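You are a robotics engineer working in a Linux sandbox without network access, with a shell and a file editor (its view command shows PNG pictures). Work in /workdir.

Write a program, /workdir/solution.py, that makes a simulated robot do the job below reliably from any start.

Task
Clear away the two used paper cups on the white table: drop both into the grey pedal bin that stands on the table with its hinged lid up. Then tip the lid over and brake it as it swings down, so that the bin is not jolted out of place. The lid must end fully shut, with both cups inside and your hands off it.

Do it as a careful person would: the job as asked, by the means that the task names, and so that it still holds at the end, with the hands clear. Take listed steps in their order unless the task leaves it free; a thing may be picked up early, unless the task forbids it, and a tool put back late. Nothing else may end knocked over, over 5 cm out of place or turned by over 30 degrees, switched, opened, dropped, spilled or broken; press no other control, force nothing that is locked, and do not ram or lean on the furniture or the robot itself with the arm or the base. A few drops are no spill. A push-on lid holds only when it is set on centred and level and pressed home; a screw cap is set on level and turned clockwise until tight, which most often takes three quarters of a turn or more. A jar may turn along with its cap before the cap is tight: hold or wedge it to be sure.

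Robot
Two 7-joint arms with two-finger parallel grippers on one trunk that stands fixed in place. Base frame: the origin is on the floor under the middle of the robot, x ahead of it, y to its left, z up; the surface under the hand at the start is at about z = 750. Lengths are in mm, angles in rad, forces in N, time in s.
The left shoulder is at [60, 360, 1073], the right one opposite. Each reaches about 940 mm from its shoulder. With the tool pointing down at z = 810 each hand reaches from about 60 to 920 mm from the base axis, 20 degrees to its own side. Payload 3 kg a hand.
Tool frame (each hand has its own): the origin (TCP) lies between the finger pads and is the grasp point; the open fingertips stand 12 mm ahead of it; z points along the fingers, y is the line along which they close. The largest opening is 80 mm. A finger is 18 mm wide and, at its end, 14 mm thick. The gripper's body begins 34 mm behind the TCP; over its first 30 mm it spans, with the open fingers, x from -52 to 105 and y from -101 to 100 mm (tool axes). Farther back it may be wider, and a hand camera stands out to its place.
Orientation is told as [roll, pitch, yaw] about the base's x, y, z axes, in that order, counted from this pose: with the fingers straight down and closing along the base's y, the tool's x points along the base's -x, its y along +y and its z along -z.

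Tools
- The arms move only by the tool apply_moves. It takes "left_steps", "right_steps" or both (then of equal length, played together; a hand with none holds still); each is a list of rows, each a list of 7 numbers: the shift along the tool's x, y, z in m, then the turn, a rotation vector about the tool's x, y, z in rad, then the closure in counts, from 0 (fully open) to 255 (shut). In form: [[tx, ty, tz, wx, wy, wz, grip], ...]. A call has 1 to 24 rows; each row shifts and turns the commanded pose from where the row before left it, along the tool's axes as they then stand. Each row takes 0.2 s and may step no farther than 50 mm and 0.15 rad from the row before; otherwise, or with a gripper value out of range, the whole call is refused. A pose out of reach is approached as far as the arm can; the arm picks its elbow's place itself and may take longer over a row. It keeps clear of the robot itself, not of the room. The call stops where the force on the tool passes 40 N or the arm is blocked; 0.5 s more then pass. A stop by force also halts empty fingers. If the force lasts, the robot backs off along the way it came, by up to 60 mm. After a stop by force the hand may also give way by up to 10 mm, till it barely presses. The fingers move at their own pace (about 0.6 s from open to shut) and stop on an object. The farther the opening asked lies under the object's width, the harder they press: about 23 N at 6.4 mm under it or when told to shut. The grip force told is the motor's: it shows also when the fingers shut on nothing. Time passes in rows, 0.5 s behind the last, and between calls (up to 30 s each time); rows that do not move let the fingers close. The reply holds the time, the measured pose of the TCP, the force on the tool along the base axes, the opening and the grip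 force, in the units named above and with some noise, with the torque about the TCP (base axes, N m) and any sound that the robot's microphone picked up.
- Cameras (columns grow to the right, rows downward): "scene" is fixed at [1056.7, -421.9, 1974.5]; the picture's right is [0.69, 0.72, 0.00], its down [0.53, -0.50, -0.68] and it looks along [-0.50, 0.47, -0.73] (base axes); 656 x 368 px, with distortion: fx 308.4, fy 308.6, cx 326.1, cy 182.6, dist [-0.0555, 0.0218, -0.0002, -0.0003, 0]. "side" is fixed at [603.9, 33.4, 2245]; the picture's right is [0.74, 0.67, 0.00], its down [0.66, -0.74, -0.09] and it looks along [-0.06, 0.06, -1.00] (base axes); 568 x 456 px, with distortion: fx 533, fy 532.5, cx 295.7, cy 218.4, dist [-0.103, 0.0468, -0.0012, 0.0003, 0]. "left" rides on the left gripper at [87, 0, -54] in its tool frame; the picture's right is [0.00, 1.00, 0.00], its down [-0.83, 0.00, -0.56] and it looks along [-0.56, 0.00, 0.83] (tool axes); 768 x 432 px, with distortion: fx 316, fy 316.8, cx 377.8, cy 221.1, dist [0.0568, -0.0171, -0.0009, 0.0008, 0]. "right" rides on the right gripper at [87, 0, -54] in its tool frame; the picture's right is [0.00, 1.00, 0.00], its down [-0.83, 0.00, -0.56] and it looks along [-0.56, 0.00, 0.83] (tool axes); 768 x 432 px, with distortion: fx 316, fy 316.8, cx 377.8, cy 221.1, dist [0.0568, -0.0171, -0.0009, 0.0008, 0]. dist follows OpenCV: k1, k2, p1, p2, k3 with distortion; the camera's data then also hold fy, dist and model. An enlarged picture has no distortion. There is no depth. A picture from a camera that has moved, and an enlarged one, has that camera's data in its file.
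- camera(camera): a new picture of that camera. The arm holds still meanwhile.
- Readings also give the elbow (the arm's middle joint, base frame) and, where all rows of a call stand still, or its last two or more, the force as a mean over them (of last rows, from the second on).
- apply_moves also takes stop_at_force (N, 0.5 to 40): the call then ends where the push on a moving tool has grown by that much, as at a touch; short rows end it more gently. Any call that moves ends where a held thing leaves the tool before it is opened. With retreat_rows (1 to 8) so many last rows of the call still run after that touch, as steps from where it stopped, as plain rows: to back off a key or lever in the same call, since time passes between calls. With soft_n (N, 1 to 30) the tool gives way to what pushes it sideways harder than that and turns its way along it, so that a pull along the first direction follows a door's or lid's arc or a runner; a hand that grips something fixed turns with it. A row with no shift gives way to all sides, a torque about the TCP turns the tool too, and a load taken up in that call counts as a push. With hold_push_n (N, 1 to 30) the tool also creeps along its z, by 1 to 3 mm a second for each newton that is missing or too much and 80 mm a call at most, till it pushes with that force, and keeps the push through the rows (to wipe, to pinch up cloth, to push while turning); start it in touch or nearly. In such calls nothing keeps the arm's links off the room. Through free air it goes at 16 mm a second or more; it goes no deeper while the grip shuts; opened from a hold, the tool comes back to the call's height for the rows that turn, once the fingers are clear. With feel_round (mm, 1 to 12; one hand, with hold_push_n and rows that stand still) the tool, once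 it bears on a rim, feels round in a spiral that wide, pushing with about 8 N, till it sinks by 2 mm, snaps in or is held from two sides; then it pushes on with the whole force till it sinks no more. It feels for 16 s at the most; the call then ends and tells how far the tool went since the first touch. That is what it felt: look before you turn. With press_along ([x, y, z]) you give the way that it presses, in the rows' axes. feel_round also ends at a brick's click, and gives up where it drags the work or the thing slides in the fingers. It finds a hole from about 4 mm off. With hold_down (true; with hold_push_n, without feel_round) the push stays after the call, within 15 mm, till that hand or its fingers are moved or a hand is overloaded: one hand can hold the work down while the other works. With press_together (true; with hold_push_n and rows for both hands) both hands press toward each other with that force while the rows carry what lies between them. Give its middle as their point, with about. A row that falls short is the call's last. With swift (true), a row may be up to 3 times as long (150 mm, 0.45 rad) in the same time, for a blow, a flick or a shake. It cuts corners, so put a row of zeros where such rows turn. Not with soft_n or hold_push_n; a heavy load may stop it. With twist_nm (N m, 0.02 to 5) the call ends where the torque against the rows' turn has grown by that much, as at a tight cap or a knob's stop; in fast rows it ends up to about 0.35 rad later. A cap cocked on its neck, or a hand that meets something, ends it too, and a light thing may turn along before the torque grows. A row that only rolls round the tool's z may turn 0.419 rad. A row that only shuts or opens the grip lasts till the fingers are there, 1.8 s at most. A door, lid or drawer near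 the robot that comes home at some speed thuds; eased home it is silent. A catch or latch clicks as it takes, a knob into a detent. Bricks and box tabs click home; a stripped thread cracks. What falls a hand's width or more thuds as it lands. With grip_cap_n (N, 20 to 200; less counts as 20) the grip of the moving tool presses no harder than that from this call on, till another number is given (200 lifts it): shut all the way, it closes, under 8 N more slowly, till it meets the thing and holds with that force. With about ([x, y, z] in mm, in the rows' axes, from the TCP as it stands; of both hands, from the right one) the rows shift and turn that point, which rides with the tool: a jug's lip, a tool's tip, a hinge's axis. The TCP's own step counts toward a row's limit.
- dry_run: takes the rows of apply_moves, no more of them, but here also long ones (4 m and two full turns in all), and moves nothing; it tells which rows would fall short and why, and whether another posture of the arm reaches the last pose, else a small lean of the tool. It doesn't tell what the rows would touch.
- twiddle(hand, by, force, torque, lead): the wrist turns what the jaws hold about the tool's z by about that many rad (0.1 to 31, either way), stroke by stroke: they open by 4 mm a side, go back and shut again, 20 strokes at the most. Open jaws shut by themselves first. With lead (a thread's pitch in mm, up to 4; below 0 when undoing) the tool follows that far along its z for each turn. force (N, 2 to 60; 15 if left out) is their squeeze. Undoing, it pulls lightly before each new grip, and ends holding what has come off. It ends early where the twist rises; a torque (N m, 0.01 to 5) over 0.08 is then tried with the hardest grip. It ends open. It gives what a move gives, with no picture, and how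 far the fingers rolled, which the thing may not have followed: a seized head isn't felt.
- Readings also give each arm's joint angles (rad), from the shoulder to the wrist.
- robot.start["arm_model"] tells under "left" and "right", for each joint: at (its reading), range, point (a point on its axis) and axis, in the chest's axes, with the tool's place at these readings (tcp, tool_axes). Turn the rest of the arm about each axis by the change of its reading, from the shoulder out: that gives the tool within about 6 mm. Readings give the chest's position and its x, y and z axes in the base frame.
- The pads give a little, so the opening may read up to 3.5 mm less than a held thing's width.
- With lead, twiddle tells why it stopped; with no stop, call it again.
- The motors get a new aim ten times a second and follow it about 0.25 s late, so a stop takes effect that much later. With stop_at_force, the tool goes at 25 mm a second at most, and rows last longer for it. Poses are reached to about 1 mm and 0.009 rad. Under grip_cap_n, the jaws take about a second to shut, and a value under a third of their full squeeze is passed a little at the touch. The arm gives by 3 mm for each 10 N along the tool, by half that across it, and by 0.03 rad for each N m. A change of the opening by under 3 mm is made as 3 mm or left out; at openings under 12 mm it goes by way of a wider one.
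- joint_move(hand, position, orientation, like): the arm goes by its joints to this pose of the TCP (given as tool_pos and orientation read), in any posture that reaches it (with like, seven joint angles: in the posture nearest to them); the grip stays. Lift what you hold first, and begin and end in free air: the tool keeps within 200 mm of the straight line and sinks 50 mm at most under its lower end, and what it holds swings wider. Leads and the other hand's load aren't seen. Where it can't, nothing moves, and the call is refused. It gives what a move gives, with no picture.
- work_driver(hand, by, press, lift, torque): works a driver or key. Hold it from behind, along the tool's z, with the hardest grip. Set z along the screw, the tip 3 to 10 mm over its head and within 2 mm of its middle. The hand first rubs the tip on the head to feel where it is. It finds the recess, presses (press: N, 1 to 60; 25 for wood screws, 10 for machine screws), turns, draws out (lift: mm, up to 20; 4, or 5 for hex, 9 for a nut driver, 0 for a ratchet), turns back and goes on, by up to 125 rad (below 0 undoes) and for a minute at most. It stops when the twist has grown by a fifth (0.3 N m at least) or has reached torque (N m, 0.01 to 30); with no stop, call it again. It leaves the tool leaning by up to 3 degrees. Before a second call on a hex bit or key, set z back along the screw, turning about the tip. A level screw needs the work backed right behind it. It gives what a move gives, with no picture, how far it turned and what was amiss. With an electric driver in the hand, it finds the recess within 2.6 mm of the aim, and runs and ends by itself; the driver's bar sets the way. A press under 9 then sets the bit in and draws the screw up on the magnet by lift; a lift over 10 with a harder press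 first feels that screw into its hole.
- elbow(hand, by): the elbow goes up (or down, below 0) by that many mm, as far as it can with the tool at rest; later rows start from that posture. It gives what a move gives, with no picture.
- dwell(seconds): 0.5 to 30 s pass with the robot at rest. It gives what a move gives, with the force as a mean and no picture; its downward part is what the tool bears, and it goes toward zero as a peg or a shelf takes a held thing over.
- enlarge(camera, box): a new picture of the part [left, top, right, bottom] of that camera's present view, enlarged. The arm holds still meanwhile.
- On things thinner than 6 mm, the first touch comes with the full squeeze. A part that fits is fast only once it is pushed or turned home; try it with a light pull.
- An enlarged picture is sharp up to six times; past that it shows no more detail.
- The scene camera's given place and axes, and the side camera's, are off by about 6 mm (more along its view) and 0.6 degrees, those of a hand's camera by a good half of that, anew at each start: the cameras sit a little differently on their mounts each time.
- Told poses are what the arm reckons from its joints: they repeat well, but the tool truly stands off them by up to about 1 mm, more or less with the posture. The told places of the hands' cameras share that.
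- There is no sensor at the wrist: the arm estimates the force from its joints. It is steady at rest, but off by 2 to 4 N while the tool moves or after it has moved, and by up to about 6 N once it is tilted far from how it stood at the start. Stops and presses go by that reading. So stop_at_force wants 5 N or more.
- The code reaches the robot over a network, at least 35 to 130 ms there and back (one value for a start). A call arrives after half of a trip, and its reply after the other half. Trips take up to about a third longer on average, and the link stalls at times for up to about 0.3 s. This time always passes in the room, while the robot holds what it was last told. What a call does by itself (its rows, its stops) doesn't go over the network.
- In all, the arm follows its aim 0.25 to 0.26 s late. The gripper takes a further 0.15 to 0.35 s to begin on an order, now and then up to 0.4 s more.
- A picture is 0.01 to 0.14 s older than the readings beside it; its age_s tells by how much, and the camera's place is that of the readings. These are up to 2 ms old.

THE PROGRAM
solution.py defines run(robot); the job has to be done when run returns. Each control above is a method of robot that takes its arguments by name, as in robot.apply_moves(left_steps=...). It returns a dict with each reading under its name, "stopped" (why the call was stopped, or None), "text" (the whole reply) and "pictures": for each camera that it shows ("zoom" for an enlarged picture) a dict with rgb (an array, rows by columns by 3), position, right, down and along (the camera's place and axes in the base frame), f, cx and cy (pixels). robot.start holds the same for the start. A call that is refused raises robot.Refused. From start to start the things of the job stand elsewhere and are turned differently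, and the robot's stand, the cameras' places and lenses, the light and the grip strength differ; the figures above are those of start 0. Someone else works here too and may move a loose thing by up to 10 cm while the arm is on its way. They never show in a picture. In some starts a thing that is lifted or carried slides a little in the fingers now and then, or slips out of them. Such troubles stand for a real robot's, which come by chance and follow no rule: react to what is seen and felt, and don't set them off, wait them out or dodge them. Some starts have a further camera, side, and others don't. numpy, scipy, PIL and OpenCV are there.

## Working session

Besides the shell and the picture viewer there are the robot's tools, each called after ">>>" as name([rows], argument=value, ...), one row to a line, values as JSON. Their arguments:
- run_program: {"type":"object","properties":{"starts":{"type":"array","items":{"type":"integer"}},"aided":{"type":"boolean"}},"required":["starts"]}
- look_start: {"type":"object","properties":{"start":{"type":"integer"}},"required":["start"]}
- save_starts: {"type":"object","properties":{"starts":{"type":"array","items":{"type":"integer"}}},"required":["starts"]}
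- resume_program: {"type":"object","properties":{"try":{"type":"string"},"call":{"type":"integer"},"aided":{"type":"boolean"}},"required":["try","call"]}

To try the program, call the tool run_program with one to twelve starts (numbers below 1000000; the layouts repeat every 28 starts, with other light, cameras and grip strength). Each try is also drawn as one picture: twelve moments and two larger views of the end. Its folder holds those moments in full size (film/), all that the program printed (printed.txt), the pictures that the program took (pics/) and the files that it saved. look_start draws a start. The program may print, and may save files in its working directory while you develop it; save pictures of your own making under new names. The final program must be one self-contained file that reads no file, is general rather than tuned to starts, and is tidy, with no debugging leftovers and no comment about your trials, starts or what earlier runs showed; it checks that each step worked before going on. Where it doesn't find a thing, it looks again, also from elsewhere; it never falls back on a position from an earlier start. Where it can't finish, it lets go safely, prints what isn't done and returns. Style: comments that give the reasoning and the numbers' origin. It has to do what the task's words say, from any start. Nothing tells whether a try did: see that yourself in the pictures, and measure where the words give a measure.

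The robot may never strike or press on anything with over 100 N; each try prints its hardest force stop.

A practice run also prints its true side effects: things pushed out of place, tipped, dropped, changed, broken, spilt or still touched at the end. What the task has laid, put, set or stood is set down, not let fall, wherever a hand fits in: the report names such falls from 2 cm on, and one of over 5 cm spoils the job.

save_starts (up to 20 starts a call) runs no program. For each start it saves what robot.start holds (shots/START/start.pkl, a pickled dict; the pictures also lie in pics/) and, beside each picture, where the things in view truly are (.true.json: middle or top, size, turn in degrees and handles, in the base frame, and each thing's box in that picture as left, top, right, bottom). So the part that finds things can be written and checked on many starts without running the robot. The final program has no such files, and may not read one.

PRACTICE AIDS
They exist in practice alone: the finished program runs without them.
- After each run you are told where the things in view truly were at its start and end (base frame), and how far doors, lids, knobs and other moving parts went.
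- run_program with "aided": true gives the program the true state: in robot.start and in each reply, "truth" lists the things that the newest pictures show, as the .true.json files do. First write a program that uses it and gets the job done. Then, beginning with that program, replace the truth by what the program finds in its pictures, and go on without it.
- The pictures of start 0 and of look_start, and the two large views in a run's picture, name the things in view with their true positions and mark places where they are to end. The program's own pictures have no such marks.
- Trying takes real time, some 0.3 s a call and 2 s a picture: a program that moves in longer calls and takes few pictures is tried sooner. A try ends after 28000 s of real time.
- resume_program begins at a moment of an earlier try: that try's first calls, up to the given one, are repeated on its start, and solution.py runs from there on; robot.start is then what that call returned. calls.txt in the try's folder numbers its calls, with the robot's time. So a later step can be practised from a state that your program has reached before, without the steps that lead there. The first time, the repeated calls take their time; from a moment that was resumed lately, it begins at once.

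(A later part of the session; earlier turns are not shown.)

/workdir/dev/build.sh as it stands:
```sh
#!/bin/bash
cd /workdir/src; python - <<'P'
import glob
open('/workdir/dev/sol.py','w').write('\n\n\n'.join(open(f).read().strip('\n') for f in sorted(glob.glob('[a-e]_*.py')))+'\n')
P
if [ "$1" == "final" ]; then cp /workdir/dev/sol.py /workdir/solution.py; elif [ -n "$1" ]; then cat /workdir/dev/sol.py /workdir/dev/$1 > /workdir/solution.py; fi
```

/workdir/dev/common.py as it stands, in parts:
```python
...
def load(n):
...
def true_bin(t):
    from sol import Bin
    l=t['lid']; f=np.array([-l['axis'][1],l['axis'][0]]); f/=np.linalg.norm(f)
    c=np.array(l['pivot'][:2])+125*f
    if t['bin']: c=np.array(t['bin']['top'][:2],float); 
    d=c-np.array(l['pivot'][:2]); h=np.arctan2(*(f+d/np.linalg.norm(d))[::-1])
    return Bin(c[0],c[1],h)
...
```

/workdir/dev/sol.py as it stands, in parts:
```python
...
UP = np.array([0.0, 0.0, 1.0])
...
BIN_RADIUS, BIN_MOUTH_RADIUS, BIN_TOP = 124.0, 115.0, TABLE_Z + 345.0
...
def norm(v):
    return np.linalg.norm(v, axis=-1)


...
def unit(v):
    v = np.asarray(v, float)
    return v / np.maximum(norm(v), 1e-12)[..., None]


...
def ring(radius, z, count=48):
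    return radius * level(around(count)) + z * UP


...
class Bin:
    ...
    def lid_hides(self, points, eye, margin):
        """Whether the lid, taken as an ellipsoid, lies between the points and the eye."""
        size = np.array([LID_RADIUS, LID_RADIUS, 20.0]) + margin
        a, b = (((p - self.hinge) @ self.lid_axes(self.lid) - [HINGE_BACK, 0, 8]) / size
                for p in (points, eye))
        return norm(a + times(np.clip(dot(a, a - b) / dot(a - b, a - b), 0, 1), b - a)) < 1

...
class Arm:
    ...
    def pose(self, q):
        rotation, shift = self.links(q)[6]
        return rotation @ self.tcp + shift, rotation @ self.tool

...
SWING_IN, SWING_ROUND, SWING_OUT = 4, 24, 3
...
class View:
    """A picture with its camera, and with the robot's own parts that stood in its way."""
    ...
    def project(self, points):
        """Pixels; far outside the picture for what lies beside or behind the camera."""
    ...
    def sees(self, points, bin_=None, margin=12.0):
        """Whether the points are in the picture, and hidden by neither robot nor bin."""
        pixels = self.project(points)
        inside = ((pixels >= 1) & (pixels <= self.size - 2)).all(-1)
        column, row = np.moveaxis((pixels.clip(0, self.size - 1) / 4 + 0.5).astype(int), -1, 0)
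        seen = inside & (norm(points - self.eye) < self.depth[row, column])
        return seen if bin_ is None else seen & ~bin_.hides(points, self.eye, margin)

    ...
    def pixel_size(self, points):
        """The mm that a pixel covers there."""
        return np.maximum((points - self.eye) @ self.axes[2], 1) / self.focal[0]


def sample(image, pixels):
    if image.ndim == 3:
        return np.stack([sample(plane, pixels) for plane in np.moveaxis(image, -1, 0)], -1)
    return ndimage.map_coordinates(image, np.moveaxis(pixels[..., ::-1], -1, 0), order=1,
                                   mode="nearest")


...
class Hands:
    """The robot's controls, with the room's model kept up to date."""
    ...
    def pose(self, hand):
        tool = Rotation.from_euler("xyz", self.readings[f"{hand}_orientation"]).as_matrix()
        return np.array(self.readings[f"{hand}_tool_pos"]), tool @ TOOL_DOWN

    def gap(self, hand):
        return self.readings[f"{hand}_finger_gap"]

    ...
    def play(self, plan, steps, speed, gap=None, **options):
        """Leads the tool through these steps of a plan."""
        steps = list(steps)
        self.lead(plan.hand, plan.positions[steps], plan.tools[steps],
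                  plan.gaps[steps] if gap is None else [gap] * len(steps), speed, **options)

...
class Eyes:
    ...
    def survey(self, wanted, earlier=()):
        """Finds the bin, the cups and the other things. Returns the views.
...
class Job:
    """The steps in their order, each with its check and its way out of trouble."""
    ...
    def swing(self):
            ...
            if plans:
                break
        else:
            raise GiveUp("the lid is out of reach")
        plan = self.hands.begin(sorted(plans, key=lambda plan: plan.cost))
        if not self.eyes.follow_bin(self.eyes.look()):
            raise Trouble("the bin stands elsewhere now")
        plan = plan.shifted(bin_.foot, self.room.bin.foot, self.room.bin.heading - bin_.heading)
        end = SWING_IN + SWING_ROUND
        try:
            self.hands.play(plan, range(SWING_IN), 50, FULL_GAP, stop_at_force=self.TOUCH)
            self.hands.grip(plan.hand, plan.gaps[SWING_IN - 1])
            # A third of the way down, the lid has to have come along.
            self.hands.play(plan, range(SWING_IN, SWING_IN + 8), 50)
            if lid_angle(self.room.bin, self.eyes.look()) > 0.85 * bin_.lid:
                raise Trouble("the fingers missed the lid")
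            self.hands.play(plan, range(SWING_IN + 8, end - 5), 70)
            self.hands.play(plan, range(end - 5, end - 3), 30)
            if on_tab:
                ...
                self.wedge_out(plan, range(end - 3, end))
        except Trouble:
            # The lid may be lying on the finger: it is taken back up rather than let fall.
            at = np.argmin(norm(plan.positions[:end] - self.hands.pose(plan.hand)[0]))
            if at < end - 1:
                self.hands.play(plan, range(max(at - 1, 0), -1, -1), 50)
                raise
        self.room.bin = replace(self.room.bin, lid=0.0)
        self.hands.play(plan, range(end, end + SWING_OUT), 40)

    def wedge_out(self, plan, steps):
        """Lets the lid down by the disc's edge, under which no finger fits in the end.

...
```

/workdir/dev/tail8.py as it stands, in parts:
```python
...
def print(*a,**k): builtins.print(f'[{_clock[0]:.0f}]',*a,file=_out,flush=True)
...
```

View /workdir/runs/026_start1018/film.png

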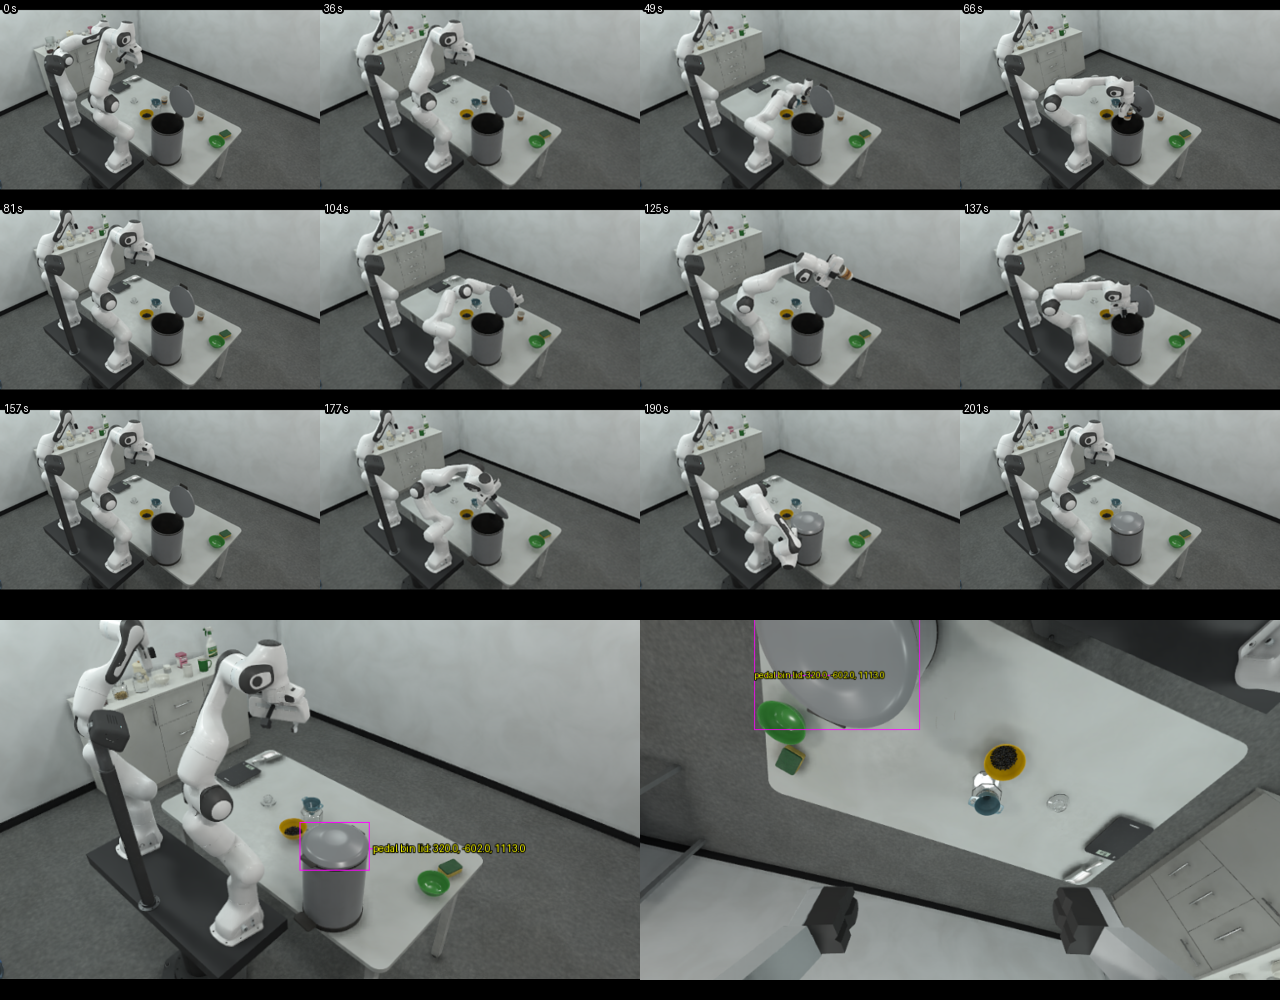

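```bash
cd /workdir && ls runs/026_start1018 runs/026_start1018/pics | tr '\n' ' '; echo; sed -n '20,40p' runs/026_start1018/calls.txt | cut -c1-200; grep -c thud runs/026_*/calls.txt
```

```text
runs/026_start1018: calls.txt film film.png pics printed.txt solution.py  runs/026_start1018/pics: 000_left.json 000_left.png 000_right.json 000_right.png 000_scene.json 000_scene.png 000_side.json 000_side.png 005_scene.json 005_scene.png 006_right.json 006_right.png 007_left.json 007_left.png 008_side.json 008_side.png 016_right.json 016_right.png 018_right.json 018_right.png 031_scene.json 031_scene.png 032_right.json 032_right.png 033_left.json 033_left.png 034_side.json 034_side.png 044_scene.json 044_scene.png 045_right.json 045_right.png 046_left.json 046_left.png 047_side.json 047_side.png 055_right.json 055_right.png 057_right.json 057_right.png 073_scene.json 073_scene.png 074_right.json 074_right.png 075_left.json 075_left.png 076_side.json 076_side.png 086_scene.json 086_scene.png 087_right.json 087_right.png 088_left.json 088_left.png 089_side.json 089_side.png 090_scene.json 090_scene.png 091_right.json 091_right.png 092_left.json 092_left.png 093_side.json 093_side.png 098_scene.json 098_scene.png 099_right.json 099_right.png 100_left.json 100_left.png 101_side.json 101_side.png 106_scene.json 106_scene.png 107_right.json 107_right.png 108_left.json 108_left.png 109_side.json 109_side.png 120_scene.json 120_scene.png 121_right.json 121_right.png 122_left.json 122_left.png 123_side.json 123_side.png 
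20 58.0 s joint_move
21 60.1 s joint_move
22 62.2 s joint_move
23 64.6 s joint_move
24 66.0 s joint_move
25 66.1 s camera
26 66.2 s camera
27 66.3 s camera
28 66.5 s camera
29 69.2 s apply_moves
30 71.3 s apply_moves
31 73.3 s apply_moves
32 75.4 s joint_move
33 77.4 s joint_move
34 78.6 s joint_move
35 80.6 s apply_moves
36 80.7 s camera
37 80.8 s camera
38 81.0 s camera
39 81.1 s camera
40 97.9 s apply_moves
runs/026_start1008/calls.txt:0
runs/026_start1009/calls.txt:0
runs/026_start1010/calls.txt:0
runs/026_start1011/calls.txt:0
runs/026_start1012/calls.txt:0
runs/026_start1013/calls.txt:0
runs/026_start1014/calls.txt:0
runs/026_start1015/calls.txt:0
runs/026_start1016/calls.txt:0
runs/026_start1017/calls.txt:0
runs/026_start1018/calls.txt:0
runs/026_start1019/calls.txt:0
```

```bash
cd /workdir && python - <<'E'
from PIL import Image
import numpy as np,glob
fs=['runs/026_start1018/pics/074_right.png','runs/026_start1018/pics/091_right.png','runs/026_start1018/pics/099_right.png','runs/026_start1018/pics/093_side.png']
W=Image.new('RGB',(1280,720))
for i,f in enumerate(fs):
    im=Image.open(f).convert('RGB'); a=(np.asarray(im)/255.)**0.55*255
    im=Image.fromarray(a.astype('uint8')); im.thumbnail((640,360)); W.paste(im,(i%2*640,i//2*360))
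W.save('dev/inside.png')
E
```

```text
(no output)
```

View /workdir/dev/inside.png

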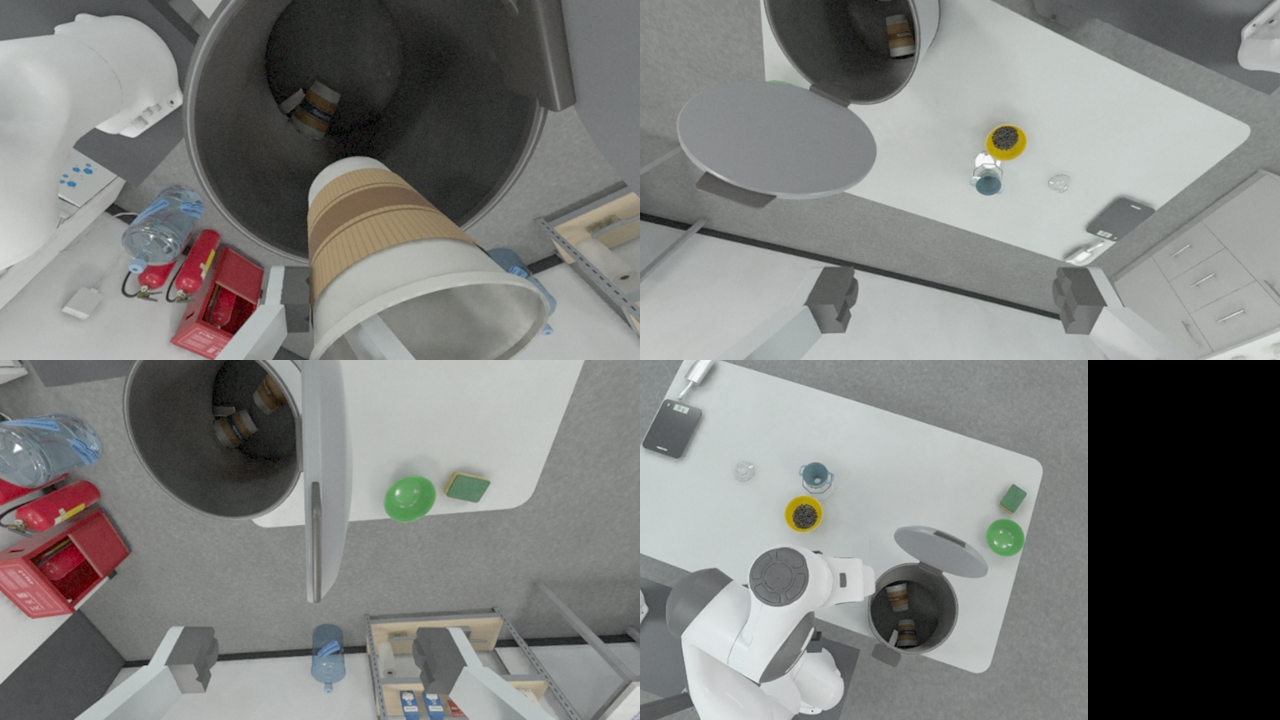

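```bash
cd /workdir && python - <<'E'
def sub(p,*pairs):
    s=open(p).read()
    for a,b in pairs:
        assert s.count(a)==1,(p,a,s.count(a))
        s=s.replace(a,b)
    open(p,'w').write(s)
sub('src/e_job.py',
('''        end = SWING_IN + SWING_ROUND
        try:
''','''        end, thuds = SWING_IN + SWING_ROUND, self.hands.thuds
        try:
'''),
('''        self.hands.play(plan, range(end, end + SWING_OUT), 40)
''','''        self.hands.play(plan, range(end, end + SWING_OUT), 40)
        if self.hands.thuds > thuds:
            print("The lid was heard to land: it was not braked to the very end.")
'''))
E
dev/build.sh final; cat runs/026_start1018/pics/099_right.json | head -c 600; echo
cat > dev/inside.py <<'E'
# contact sheet: the two best looks into the bin after the last drop, for each start of a run
import sys,glob,json,re,os
from common import *
from sol import *
from PIL import Image,ImageDraw
ds=sum([sorted(glob.glob(f'/workdir/runs/{r}_start*'),key=lambda d:int(d.split('start')[-1])) for r in sys.argv[1:]],[])
S=150; W=Image.new('RGB',(S*9,S*((len(ds)+2)//3))); D=ImageDraw.Draw(W)
for i,d in enumerate(ds):
    n=int(d.split('start')[-1]); b=true_bin(load(n%28)[1])
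    fs=[f for f in sorted(glob.glob(d+'/pics/*.json')) if 'zoom' not in f]
    k=len([f for f in fs if '/000_' in f]); fs=fs[-5*k:-2*k]
    fl=b.foot+np.vstack([ring(r,50,16) for r in (30,60,90)]); C=[]
    for f in fs:
        p=json.load(open(f)); p['rgb']=np.asarray(Image.open(f[:-4]+'png').convert('RGB')); v=View('x',p,np.zeros((0,4)))
        if v.eye[2]<BIN_TOP+10: continue
        at=fl+(v.eye-fl)*((BIN_TOP-fl[:,2])/(v.eye[2]-fl[:,2]))[:,None]
        ok=(norm((at-b.foot)[:,:2])<112)&v.sees(fl)&~b.lid_hides(fl,v.eye,0.)&(sample(v.grey,v.project(fl))<-0.7)
        C.append((ok.mean(),f,v,p['rgb']))
    C.sort(key=lambda c:-c[0]); seen=[]
    for q,f,v,rgb in C:
        if any(norm(v.eye-e)<20 for e in seen) or len(seen)==3 or q==0: continue
        c=v.project(b.foot+[0,0,50]); h=140/v.pixel_size(b.foot+[0,0,50])
        im=Image.fromarray((np.clip(rgb/110.,0,1)**0.6*255).astype('uint8')).crop((c[0]-h,c[1]-h,c[0]+h,c[1]+h)).resize((S-4,S-4),Image.BICUBIC)
        W.paste(im,((i%3*3+len(seen))*S,i//3*S)); seen.append(v.eye)
    D.text((i%3*3*S+2,i//3*S+2),str(n),fill='yellow')
W.save('/workdir/dev/inside.png')
E
cd dev && python inside.py 026
```

```text
{"position": [483.1, -533.1, 1482.8], "right": [0.9903, -0.1359, -0.0282], "down": [-0.0966, -0.8207, 0.5632], "along": [-0.0997, -0.555, -0.8259], "f": 316.0, "cx": 377.8, "cy": 221.1, "fy": 316.8, "dist": [0.0568, -0.0171, -0.0009, 0.0008, 0], "model": "radial", "age_s": 0.117}
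```

View /workdir/dev/inside.png

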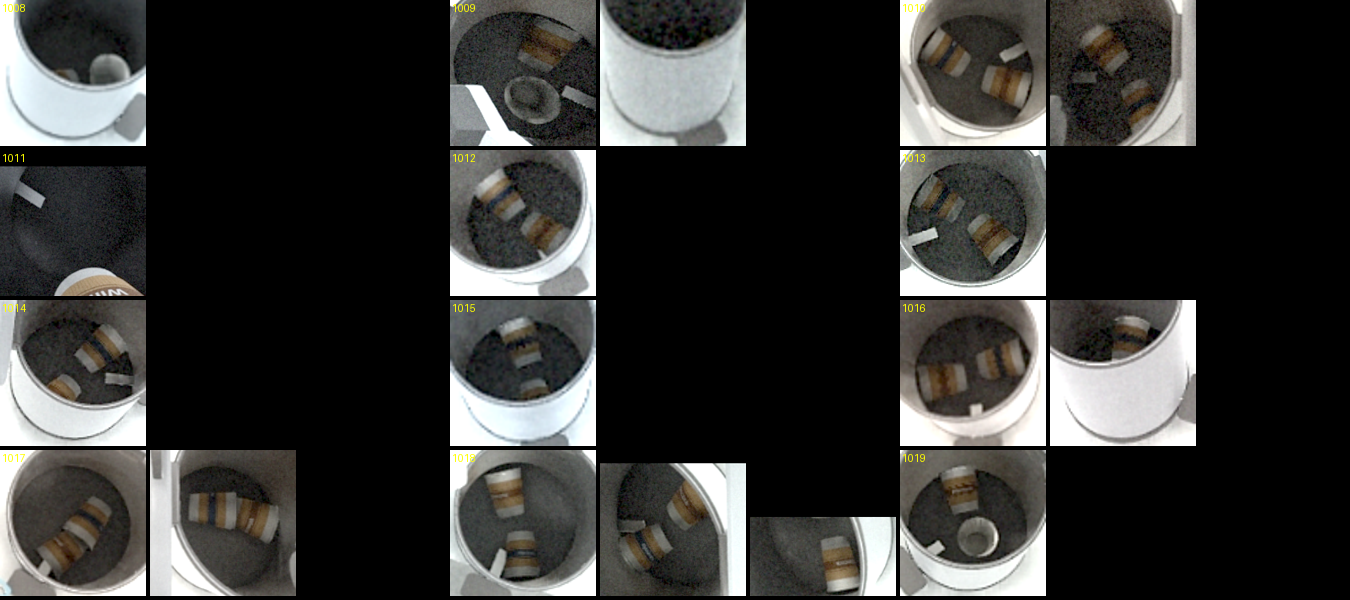

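>>> run_program(starts=[1020,1021,1022,1023,1024,1025,1026,1027,1028,1029,1030,1031])

```text
start 1020: the program ran to its end; ended at 224 s after 103 calls; force stops 0; side effects: none; picture: runs/027_start1020/film.png
truly, at the start (base frame, mm): paper cup middle [431.0, -18.0, 793.0], turned -140.0 degrees; paper cup middle [360.0, 297.0, 793.0], turned 13.0 degrees; pedal bin lid middle [506.0, 403.0, 1224.0], turned to 94.0 degrees (shut 0.0, open 94.0)
truly, at the end (base frame, mm): pedal bin lid middle [644.0, 348.0, 1113.0], turned to -0.0 degrees (shut 0.0, open 94.0)
truly, parts that move: pedal bin lid turns from 0 (shut) to 94 (open) degrees: 94 at the start, -0 to 94 on the way, -0 at the end; pedal turns from 0 (shut) to 6 (open) degrees: -0 at the start, -0 to -0 on the way, -0 at the end

start 1021: the program ran to its end; ended at 177 s after 97 calls; force stops 0; side effects: none; picture: runs/027_start1021/film.png
truly, at the start (base frame, mm): paper cup middle [444.0, -226.0, 793.0], turned -108.0 degrees; bin top [861.0, 12.0, 774.0], turned 8.0 degrees; paper cup middle [597.0, -17.0, 793.0], turned 14.0 degrees; pedal bin lid middle [839.0, 158.0, 1224.0], turned to 94.0 degrees (shut 0.0, open 94.0)
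truly, at the end (base frame, mm): pedal bin lid middle [861.0, 12.0, 1113.0], turned to -0.0 degrees (shut 0.0, open 94.0)
truly, parts that move: pedal bin lid turns from 0 (shut) to 94 (open) degrees: 94 at the start, -0 to 94 on the way, -0 at the end; pedal turns from 0 (shut) to 6 (open) degrees: -0 at the start, -0 to -0 on the way, -0 at the end

start 1022: the program ran to its end; ended at 179 s after 101 calls; force stops 0; side effects: none; picture: runs/027_start1022/film.png
truly, at the start (base frame, mm): paper cup middle [518.0, 73.0, 793.0], turned -44.0 degrees; paper cup middle [350.0, 299.0, 793.0], turned -25.0 degrees; pedal bin lid middle [796.0, 277.0, 1224.0], turned to 94.0 degrees (shut 0.0, open 94.0); funnel middle [577.0, -270.0, 856.0], turned -90.0 degrees
truly, at the end (base frame, mm): pedal bin lid middle [795.0, 128.0, 1113.0], turned to -0.0 degrees (shut 0.0, open 94.0)
truly, parts that move: pedal bin lid turns from 0 (shut) to 94 (open) degrees: 94 at the start, -0 to 94 on the way, -0 at the end; pedal turns from 0 (shut) to 6 (open) degrees: -0 at the start, -0 to -0 on the way, -0 at the end

start 1023: the program ran to its end; ended at 248 s after 130 calls; force stops 0; side effects: none; picture: runs/027_start1023/film.png
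truly, at the start (base frame, mm): paper cup middle [911.0, -233.0, 793.0], turned -173.0 degrees; bin top [843.0, 59.0, 774.0], turned 142.0 degrees; paper cup middle [662.0, -59.0, 793.0], turned -7.0 degrees; pedal bin lid middle [753.0, -58.0, 1224.0], turned to 94.0 degrees (shut 0.0, open 94.0)
truly, at the end (base frame, mm): pedal bin lid middle [844.0, 60.0, 1113.0], turned to -0.0 degrees (shut 0.0, open 94.0)
truly, parts that move: pedal bin lid turns from 0 (shut) to 94 (open) degrees: 94 at the start, -0 to 94 on the way, -0 at the end; pedal turns from 0 (shut) to 6 (open) degrees: -0 at the start, -0 to -0 on the way, -0 at the end
Setback: the cup is no longer as it was seen.

start 1024: the program ran to its end; ended at 198 s after 116 calls; force stops 0; side effects: none; picture: runs/027_start1024/film.png
truly, at the start (base frame, mm): paper cup middle [986.0, 339.0, 793.0], turned 46.0 degrees; bin top [698.0, -56.0, 774.0], turned -97.0 degrees; paper cup middle [809.0, -292.0, 793.0], turned 91.0 degrees; pedal bin lid middle [845.0, -74.0, 1224.0], turned to 94.0 degrees (shut 0.0, open 94.0)
truly, at the end (base frame, mm): pedal bin lid middle [697.0, -56.0, 1113.0], turned to -0.0 degrees (shut 0.0, open 94.0)
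truly, parts that move: pedal bin lid turns from 0 (shut) to 94 (open) degrees: 94 at the start, -0 to 94 on the way, -0 at the end; pedal turns from 0 (shut) to 6 (open) degrees: -0 at the start, -0 to -0 on the way, -0 at the end
Setback: the cup is no longer as it was seen.

start 1025: the program ran to its end; ended at 220 s after 122 calls; force stops 0; side effects: none; picture: runs/027_start1025/film.png
truly, at the start (base frame, mm): paper cup middle [667.0, -1023.0, 793.0], turned 157.0 degrees; bin top [918.0, -509.0, 774.0], turned 152.0 degrees; paper cup middle [503.0, -723.0, 793.0], turned -28.0 degrees; pedal bin lid middle [849.0, -640.0, 1224.0], turned to 94.0 degrees (shut 0.0, open 94.0)
truly, at the end (base frame, mm): pedal bin lid middle [918.0, -508.0, 1113.0], turned to -0.0 degrees (shut 0.0, open 94.0)
truly, parts that move: pedal bin lid turns from 0 (shut) to 94 (open) degrees: 94 at the start, -0 to 94 on the way, -0 at the end; pedal turns from 0 (shut) to 6 (open) degrees: -0 at the start, -0 to -0 on the way, -0 at the end
Setback: the cup slipped out of the fingers.

start 1026: the program ran to its end; ended at 194 s after 107 calls; force stops 0; side effects: none; picture: runs/027_start1026/film.png
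truly, at the start (base frame, mm): paper cup middle [415.0, -429.0, 793.0], turned 29.0 degrees; bin top [845.0, -25.0, 774.0], turned -167.0 degrees; paper cup middle [293.0, 87.0, 793.0], turned -79.0 degrees; pedal bin lid middle [878.0, -169.0, 1224.0], turned to 94.0 degrees (shut 0.0, open 94.0)
truly, at the end (base frame, mm): pedal bin lid middle [845.0, -24.0, 1113.0], turned to -0.0 degrees (shut 0.0, open 94.0)
truly, parts that move: pedal bin lid turns from 0 (shut) to 94 (open) degrees: 94 at the start, -0 to 94 on the way, -0 at the end; pedal turns from 0 (shut) to 6 (open) degrees: -0 at the start, -0 to -0 on the way, -0 at the end

start 1027: the program ran to its end; ended at 230 s after 123 calls; force stops 0; side effects: none; picture: runs/027_start1027/film.png
truly, at the start (base frame, mm): paper cup middle [353.0, -211.0, 793.0], turned 53.0 degrees; bin top [677.0, -58.0, 774.0], turned 175.0 degrees; paper cup middle [405.0, 175.0, 793.0], turned -22.0 degrees; pedal bin lid middle [664.0, -205.0, 1224.0], turned to 94.0 degrees (shut 0.0, open 94.0)
truly, at the end (base frame, mm): pedal bin lid middle [677.0, -57.0, 1113.0], turned to -0.0 degrees (shut 0.0, open 94.0)
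truly, parts that move: pedal bin lid turns from 0 (shut) to 94 (open) degrees: 94 at the start, -0 to 94 on the way, -0 at the end; pedal turns from 0 (shut) to 6 (open) degrees: -0 at the start, -0 to -0 on the way, -0 at the end
Setback: the cup is no longer as it was seen.

start 1028: the program ran to its end; ended at 192 s after 103 calls; force stops 0; side effects: none; picture: runs/027_start1028/film.png
truly, at the start (base frame, mm): paper cup middle [411.0, -265.0, 793.0], turned -20.0 degrees; bin top [782.0, -76.0, 774.0], turned 145.0 degrees; paper cup middle [301.0, 213.0, 793.0], turned -81.0 degrees; pedal bin lid middle [697.0, -197.0, 1224.0], turned to 94.0 degrees (shut 0.0, open 94.0)
truly, at the end (base frame, mm): pedal bin lid middle [783.0, -75.0, 1113.0], turned to -0.0 degrees (shut 0.0, open 94.0)
truly, parts that move: pedal bin lid turns from 0 (shut) to 94 (open) degrees: 94 at the start, -0 to 94 on the way, -0 at the end; pedal turns from 0 (shut) to 6 (open) degrees: -0 at the start, -0 to -0 on the way, -0 at the end

start 1029: the program ran to its end; ended at 214 s after 120 calls; force stops 0; side effects: none; picture: runs/027_start1029/film.png
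truly, at the start (base frame, mm): paper cup middle [441.0, 193.0, 793.0], turned -28.0 degrees; paper cup middle [473.0, 509.0, 793.0], turned -96.0 degrees; pedal bin lid middle [760.0, 538.0, 1224.0], turned to 94.0 degrees (shut 0.0, open 94.0)
truly, at the end (base frame, mm): pedal bin lid middle [870.0, 437.0, 1113.0], turned to -0.0 degrees (shut 0.0, open 94.0)
truly, parts that move: pedal bin lid turns from 0 (shut) to 94 (open) degrees: 94 at the start, -0 to 94 on the way, -0 at the end; pedal turns from 0 (shut) to 6 (open) degrees: -0 at the start, -0 to -0 on the way, -0 at the end
Setback: the cup is no longer as it was seen.

start 1030: the program ran to its end; ended at 180 s after 105 calls; force stops 0; side effects: none; picture: runs/027_start1030/film.png
truly, at the start (base frame, mm): paper cup middle [614.0, -271.0, 793.0], turned 9.0 degrees; bin top [736.0, -54.0, 774.0], turned -12.0 degrees; paper cup middle [280.0, 98.0, 793.0], turned -116.0 degrees; pedal bin lid middle [768.0, 90.0, 1224.0], turned to 94.0 degrees (shut 0.0, open 94.0)
truly, at the end (base frame, mm): paper cup middle [716.0, -119.0, 817.0], turned -18.0 degrees; pedal bin lid middle [736.0, -55.0, 1113.0], turned to -0.0 degrees (shut 0.0, open 94.0)
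truly, parts that move: pedal bin lid turns from 0 (shut) to 94 (open) degrees: 94 at the start, -0 to 94 on the way, -0 at the end; pedal turns from 0 (shut) to 6 (open) degrees: -0 at the start, -0 to -0 on the way, -0 at the end

start 1031: the program ran to its end; ended at 218 s after 122 calls; force stops 0; side effects: none; picture: runs/027_start1031/film.png
truly, at the start (base frame, mm): paper cup middle [489.0, -219.0, 793.0], turned -146.0 degrees; bin top [661.0, 35.0, 774.0], turned -179.0 degrees; paper cup middle [290.0, 40.0, 793.0], turned 25.0 degrees; pedal bin lid middle [663.0, -113.0, 1224.0], turned to 94.0 degrees (shut 0.0, open 94.0)
truly, at the end (base frame, mm): pedal bin lid middle [661.0, 36.0, 1113.0], turned to -0.0 degrees (shut 0.0, open 94.0)
truly, parts that move: pedal bin lid turns from 0 (shut) to 94 (open) degrees: 94 at the start, -0 to 94 on the way, -0 at the end; pedal turns from 0 (shut) to 6 (open) degrees: -0 at the start, -0 to -0 on the way, -0 at the end
Setback: the cup is no longer as it was seen.
```

```bash
cd /workdir/dev && sed -i 's/len(seen)==3/len(seen)==2/; s/S\*9,S\*((len(ds)+2)\/\/3)/S*8,S*((len(ds)+3)\/\/4)/; s/(i%3\*3+len(seen))\*S,i\/\/3\*S/(i%4*2+len(seen))*S,i\/\/4*S/; s/i%3\*3\*S+2,i\/\/3\*S+2/i%4*2*S+2,i\/\/4*S+2/; s/^S=150/S=120/' inside.py && python inside.py 027
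```

```text
(no output)
```

View /workdir/dev/inside.png

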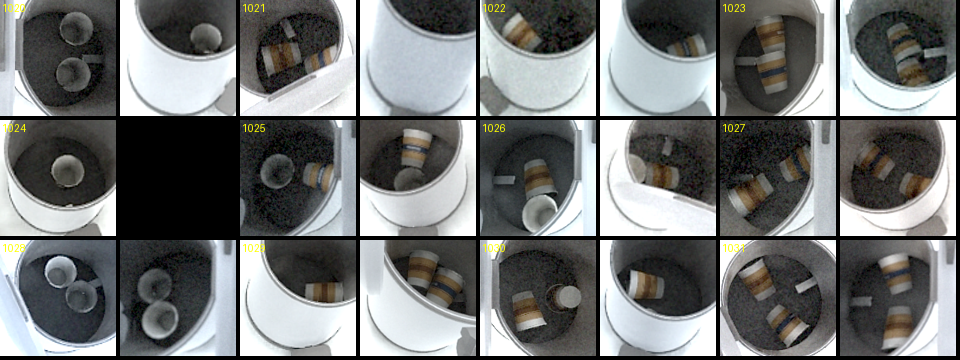

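```bash
cd /workdir/dev && python - <<'E'
import glob,json
from common import *
from sol import *
from PIL import Image,ImageDraw
d='/workdir/runs/027_start1024'; b=true_bin(load(16)[1])
fs=[f for f in sorted(glob.glob(d+'/pics/*.json')) if 'zoom' not in f]
out=[]
for f in fs:
    p=json.load(open(f)); p['rgb']=rgb=np.asarray(Image.open(f[:-4]+'png').convert('RGB')); v=View('x',p,np.zeros((0,4)))
    c0=b.foot+[0,0,50]
    if v.eye[2]<BIN_TOP or not v.sees(c0): continue
    at=c0+(v.eye-c0)*((BIN_TOP-c0[2])/(v.eye[2]-c0[2]))
    if norm((at-b.foot)[:2])>150: continue
    c=v.project(c0); h=140/v.pixel_size(c0)
    out.append((f.split('/')[-1],Image.fromarray((np.clip(rgb/110.,0,1)**0.6*255).astype('uint8')).crop((c[0]-h,c[1]-h,c[0]+h,c[1]+h)).resize((196,196),Image.BICUBIC)))
out=out[-10:]
W=Image.new('RGB',(1000,400)); D=ImageDraw.Draw(W)
for i,(n,im) in enumerate(out): W.paste(im,(i%5*200,i//5*200)); D.text((i%5*200+2,i//5*200+2),n,fill='red')
W.save('inside.png')
E
```

```text
(no output)
```

View /workdir/dev/inside.png

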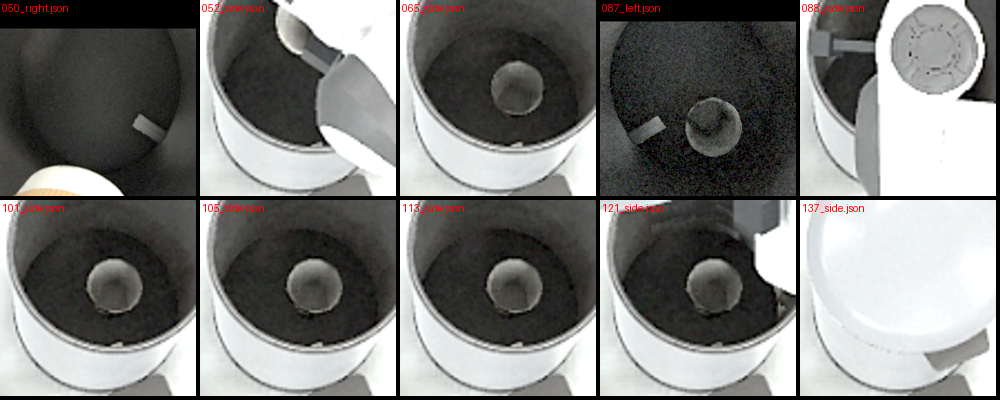

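>>> run_program(starts=[1032,1033,1034,1035,1036,1037,1038,1040,1041,1042,1043,1044])

```text
start 1032: the program ran to its end; ended at 239 s after 105 calls; force stops 0; side effects: none; picture: runs/028_start1032/film.png
truly, at the start (base frame, mm): paper cup middle [340.0, -199.0, 793.0], turned -27.0 degrees; bin top [654.0, 139.0, 774.0], turned 47.0 degrees; paper cup middle [335.0, 378.0, 793.0], turned -71.0 degrees; pedal bin lid middle [546.0, 240.0, 1224.0], turned to 94.0 degrees (shut 0.0, open 94.0)
truly, at the end (base frame, mm): pedal bin lid middle [655.0, 138.0, 1113.0], turned to -0.0 degrees (shut 0.0, open 94.0)
truly, parts that move: pedal bin lid turns from 0 (shut) to 94 (open) degrees: 94 at the start, -0 to 94 on the way, -0 at the end; pedal turns from 0 (shut) to 6 (open) degrees: -0 at the start, -0 to -0 on the way, -0 at the end
Setback: the arm has no clear way there.

start 1033: the program ran to its end; ended at 162 s after 99 calls; force stops 0; side effects: none; picture: runs/028_start1033/film.png
truly, at the start (base frame, mm): paper cup middle [438.0, -176.0, 793.0], turned -43.0 degrees; bin top [725.0, 94.0, 774.0], turned -81.0 degrees; paper cup middle [510.0, 187.0, 793.0], turned -16.0 degrees; pedal bin lid middle [871.0, 116.0, 1224.0], turned to 94.0 degrees (shut 0.0, open 94.0)
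truly, at the end (base frame, mm): pedal bin lid middle [724.0, 94.0, 1113.0], turned to -0.0 degrees (shut 0.0, open 94.0)
truly, parts that move: pedal bin lid turns from 0 (shut) to 94 (open) degrees: 94 at the start, -0 to 94 on the way, -0 at the end; pedal turns from 0 (shut) to 6 (open) degrees: -0 at the start, -0 to -0 on the way, -0 at the end

start 1034: the program ran to its end; ended at 181 s after 98 calls; force stops 0; side effects: none; picture: runs/028_start1034/film.png
truly, at the start (base frame, mm): paper cup middle [438.0, -5.0, 793.0], turned 93.0 degrees; bin top [657.0, -93.0, 774.0], turned -164.0 degrees; paper cup middle [273.0, 201.0, 793.0], turned 31.0 degrees; pedal bin lid middle [699.0, -235.0, 1224.0], turned to 94.0 degrees (shut 0.0, open 94.0)
truly, at the end (base frame, mm): pedal bin lid middle [657.0, -92.0, 1113.0], turned to -0.0 degrees (shut 0.0, open 94.0)
truly, parts that move: pedal bin lid turns from 0 (shut) to 94 (open) degrees: 94 at the start, -0 to 94 on the way, -0 at the end; pedal turns from 0 (shut) to 6 (open) degrees: -0 at the start, -0 to -0 on the way, -0 at the end

start 1035: the program ran to its end; ended at 179 s after 99 calls; force stops 0; side effects: none; picture: runs/028_start1035/film.png
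truly, at the start (base frame, mm): paper cup middle [423.0, -371.0, 793.0], turned 15.0 degrees; bin top [710.0, -25.0, 774.0], turned -127.0 degrees; paper cup middle [374.0, -157.0, 793.0], turned 91.0 degrees; pedal bin lid middle [828.0, -114.0, 1224.0], turned to 94.0 degrees (shut 0.0, open 94.0)
truly, at the end (base frame, mm): pedal bin lid middle [709.0, -25.0, 1113.0], turned to -0.0 degrees (shut 0.0, open 94.0)
truly, parts that move: pedal bin lid turns from 0 (shut) to 94 (open) degrees: 94 at the start, -0 to 94 on the way, -0 at the end; pedal turns from 0 (shut) to 6 (open) degrees: -0 at the start, -0 to -0 on the way, -0 at the end

start 1036: the program ran to its end; ended at 196 s after 102 calls; force stops 0; side effects: none; picture: runs/028_start1036/film.png
truly, at the start (base frame, mm): paper cup middle [394.0, -148.0, 793.0], turned -152.0 degrees; bin top [790.0, 147.0, 774.0], turned 34.0 degrees; paper cup middle [487.0, 112.0, 793.0], turned 24.0 degrees; pedal bin lid middle [708.0, 270.0, 1224.0], turned to 94.0 degrees (shut 0.0, open 94.0)
truly, at the end (base frame, mm): pedal bin lid middle [791.0, 146.0, 1113.0], turned to -0.0 degrees (shut 0.0, open 94.0)
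truly, parts that move: pedal bin lid turns from 0 (shut) to 94 (open) degrees: 94 at the start, -0 to 94 on the way, -0 at the end; pedal turns from 0 (shut) to 6 (open) degrees: -0 at the start, -0 to -0 on the way, -0 at the end

start 1037: the program ran to its end; ended at 183 s after 98 calls; force stops 0; side effects: none; picture: runs/028_start1037/film.png
truly, at the start (base frame, mm): paper cup middle [273.0, -124.0, 793.0], turned -8.0 degrees; bin top [605.0, -164.0, 774.0], turned -87.0 degrees; paper cup middle [364.0, 200.0, 793.0], turned -79.0 degrees; pedal bin lid middle [753.0, -156.0, 1224.0], turned to 94.0 degrees (shut 0.0, open 94.0)
truly, at the end (base frame, mm): pedal bin lid middle [604.0, -164.0, 1113.0], turned to -0.0 degrees (shut 0.0, open 94.0)
truly, parts that move: pedal bin lid turns from 0 (shut) to 94 (open) degrees: 94 at the start, -0 to 94 on the way, -0 at the end; pedal turns from 0 (shut) to 6 (open) degrees: -0 at the start, -0 to -0 on the way, -0 at the end
The lid was heard to land: it was not braked to the very end.

start 1038: the program ran to its end; ended at 176 s after 107 calls; force stops 0; side effects: none; picture: runs/028_start1038/film.png
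truly, at the start (base frame, mm): paper cup middle [395.0, -226.0, 793.0], turned 72.0 degrees; bin top [624.0, -6.0, 774.0], turned 171.0 degrees; paper cup middle [357.0, 191.0, 793.0], turned 42.0 degrees; pedal bin lid middle [600.0, -152.0, 1224.0], turned to 94.0 degrees (shut 0.0, open 94.0)
truly, at the end (base frame, mm): pedal bin lid middle [624.0, -5.0, 1113.0], turned to -0.0 degrees (shut 0.0, open 94.0)
truly, parts that move: pedal bin lid turns from 0 (shut) to 94 (open) degrees: 94 at the start, -0 to 94 on the way, -0 at the end; pedal turns from 0 (shut) to 6 (open) degrees: -0 at the start, -0 to -0 on the way, -0 at the end

start 1040: the program ran to its end; ended at 207 s after 118 calls; force stops 0; side effects: none; picture: runs/028_start1040/film.png
truly, at the start (base frame, mm): paper cup middle [307.0, -86.0, 793.0], turned -24.0 degrees; bin top [716.0, 3.0, 774.0], turned -117.0 degrees; paper cup middle [316.0, 43.0, 793.0], turned 47.0 degrees; pedal bin lid middle [848.0, -63.0, 1224.0], turned to 94.0 degrees (shut 0.0, open 94.0)
truly, at the end (base frame, mm): pedal bin lid middle [715.0, 3.0, 1113.0], turned to -0.0 degrees (shut 0.0, open 94.0)
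truly, parts that move: pedal bin lid turns from 0 (shut) to 94 (open) degrees: 94 at the start, -0 to 94 on the way, -0 at the end; pedal turns from 0 (shut) to 6 (open) degrees: -0 at the start, -0 to -0 on the way, -0 at the end
Setback: the cup is no longer as it was seen.

start 1041: the program ran to its end; ended at 205 s after 119 calls; force stops 0; side effects: none; picture: runs/028_start1041/film.png
truly, at the start (base frame, mm): paper cup middle [418.0, -166.0, 793.0], turned 160.0 degrees; paper cup middle [253.0, 253.0, 793.0], turned 97.0 degrees; pedal bin lid middle [549.0, 263.0, 1224.0], turned to 94.0 degrees (shut 0.0, open 94.0)
truly, at the end (base frame, mm): pedal bin lid middle [570.0, 116.0, 1113.0], turned to -0.0 degrees (shut 0.0, open 94.0)
truly, parts that move: pedal bin lid turns from 0 (shut) to 94 (open) degrees: 94 at the start, -0 to 94 on the way, -0 at the end; pedal turns from 0 (shut) to 6 (open) degrees: -0 at the start, -0 to -0 on the way, -0 at the end
Setback: the cup is no longer as it was seen.

start 1042: the program ran to its end; ended at 198 s after 99 calls; force stops 0; side effects: none; picture: runs/028_start1042/film.png
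truly, at the start (base frame, mm): paper cup middle [438.0, -117.0, 793.0], turned -170.0 degrees; bin top [726.0, 57.0, 774.0], turned 37.0 degrees; paper cup middle [324.0, 166.0, 793.0], turned 41.0 degrees; pedal bin lid middle [638.0, 176.0, 1224.0], turned to 94.0 degrees (shut 0.0, open 94.0)
truly, at the end (base frame, mm): pedal bin lid middle [727.0, 56.0, 1113.0], turned to -0.0 degrees (shut 0.0, open 94.0)
truly, parts that move: pedal bin lid turns from 0 (shut) to 94 (open) degrees: 94 at the start, -0 to 94 on the way, -0 at the end; pedal turns from 0 (shut) to 6 (open) degrees: -0 at the start, -0 to -0 on the way, -0 at the end

start 1043: the program ran to its end; ended at 231 s after 131 calls; force stops 0; side effects: none; picture: runs/028_start1043/film.png
truly, at the start (base frame, mm): paper cup middle [308.0, -424.0, 793.0], turned -175.0 degrees; bin top [782.0, -114.0, 774.0], turned -120.0 degrees; paper cup middle [318.0, 198.0, 793.0], turned 65.0 degrees; pedal bin lid middle [911.0, -187.0, 1224.0], turned to 94.0 degrees (shut 0.0, open 94.0)
truly, at the end (base frame, mm): paper cup middle [754.0, -58.0, 805.0], turned 15.0 degrees; pedal bin lid middle [782.0, -113.0, 1113.0], turned to -0.0 degrees (shut 0.0, open 94.0)
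truly, parts that move: pedal bin lid turns from 0 (shut) to 94 (open) degrees: 94 at the start, -0 to 94 on the way, -0 at the end; pedal turns from 0 (shut) to 6 (open) degrees: -0 at the start, -0 to -0 on the way, -0 at the end
Setback: the cup slipped out of the fingers.

start 1044: the program ran to its end; ended at 174 s after 101 calls; force stops 0; side effects: none; picture: runs/028_start1044/film.png
truly, at the start (base frame, mm): paper cup middle [383.0, -436.0, 793.0], turned 139.0 degrees; paper cup middle [287.0, 151.0, 793.0], turned -82.0 degrees; pedal bin lid middle [870.0, -85.0, 1224.0], turned to 94.0 degrees (shut 0.0, open 94.0)
truly, at the end (base frame, mm): pedal bin lid middle [749.0, 2.0, 1113.0], turned to -0.0 degrees (shut 0.0, open 94.0)
truly, parts that move: pedal bin lid turns from 0 (shut) to 94 (open) degrees: 94 at the start, -0 to 94 on the way, -0 at the end; pedal turns from 0 (shut) to 6 (open) degrees: -0 at the start, -0 to -0 on the way, -0 at the end
```

```bash
cd /workdir && tail -22 runs/028_start1037/calls.txt | tr '\n' ';'; python - <<'E'
s=open('/workdir/dev/tail5.py').read()
open('/workdir/dev/tail9.py','w').write(s+'''
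Job.clear_cups=lambda s:s.eyes.survey(2,s.first_views)
def _rep(self,hand,tag):
    l=_T['lid']; f=unit([-l['axis'][1],l['axis'][0],0]); sd=np.cross(UP,f)
    p,T=self.pose(hand); g=self.gap(hand); up=T[:,1]*np.sign(T[2,1]); tip=p+12*T[:,2]-g/2*up
    a=np.radians(_T['lid']['now']); o=np.cos(a)*f+np.sin(a)*UP; n=np.cross(o,sd); d=tip-l['pivot']
    print(f'  {tag} lid {_T["lid"]["now"]} tip out {d@o:.1f} along {d@sd:.1f} up {d@n:.1f} gap {g} lean {np.degrees(np.arcsin(-T[:,2]@n)):.0f} slant {np.degrees(np.arctan2(-T[:,2]@sd,-T[:,2]@o)):.0f}',self.readings[hand+'_wrist_force'])
_play=Hands.play
def _p(self,plan,steps,speed,gap=None,**o):
    steps=list(steps)
    if len(plan.positions)>20 and steps[0]>=SWING_IN+8:
        for s in steps:
            _play(self,plan,[s],speed,gap,**o); _rep(self,plan.hand,f's{s}')
    else: _play(self,plan,steps,speed,gap,**o)
Hands.play=_p
''')
E
dev/build.sh tail5.py
```

```text
77 144.9 s camera;78 145.1 s camera;79 149.1 s apply_moves;80 151.1 s apply_moves;81 154.9 s apply_moves;82 155.1 s camera;83 155.2 s camera;84 155.4 s camera;85 155.6 s camera;86 161.2 s apply_moves;87 163.3 s apply_moves;88 168.8 s apply_moves;89 171.2 s apply_moves;90 173.2 s joint_move;91 175.4 s joint_move;92 177.1 s joint_move;93 179.3 s joint_move;94 182.1 s apply_moves;95 182.3 s camera;96 182.5 s camera;97 182.6 s camera;98 182.8 s camera;
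```

>>> run_program(starts=[1037], aided=true)

```text
start 1037: the program ran to its end; ended at 177 s after 98 calls; force stops 0; side effects: none; picture: runs/029_start1037/film.png
truly, at the start (base frame, mm): paper cup middle [273.0, -124.0, 793.0], turned -8.0 degrees; bin top [605.0, -164.0, 774.0], turned -87.0 degrees; paper cup middle [364.0, 200.0, 793.0], turned -79.0 degrees; pedal bin lid middle [753.0, -156.0, 1224.0], turned to 94.0 degrees (shut 0.0, open 94.0)
truly, at the end (base frame, mm): pedal bin lid middle [604.0, -164.0, 1113.0], turned to -0.0 degrees (shut 0.0, open 94.0)
truly, parts that move: pedal bin lid turns from 0 (shut) to 94 (open) degrees: 94 at the start, -0 to 94 on the way, -0 at the end; pedal turns from 0 (shut) to 6 (open) degrees: -0 at the start, -0 to -0 on the way, -0 at the end
```

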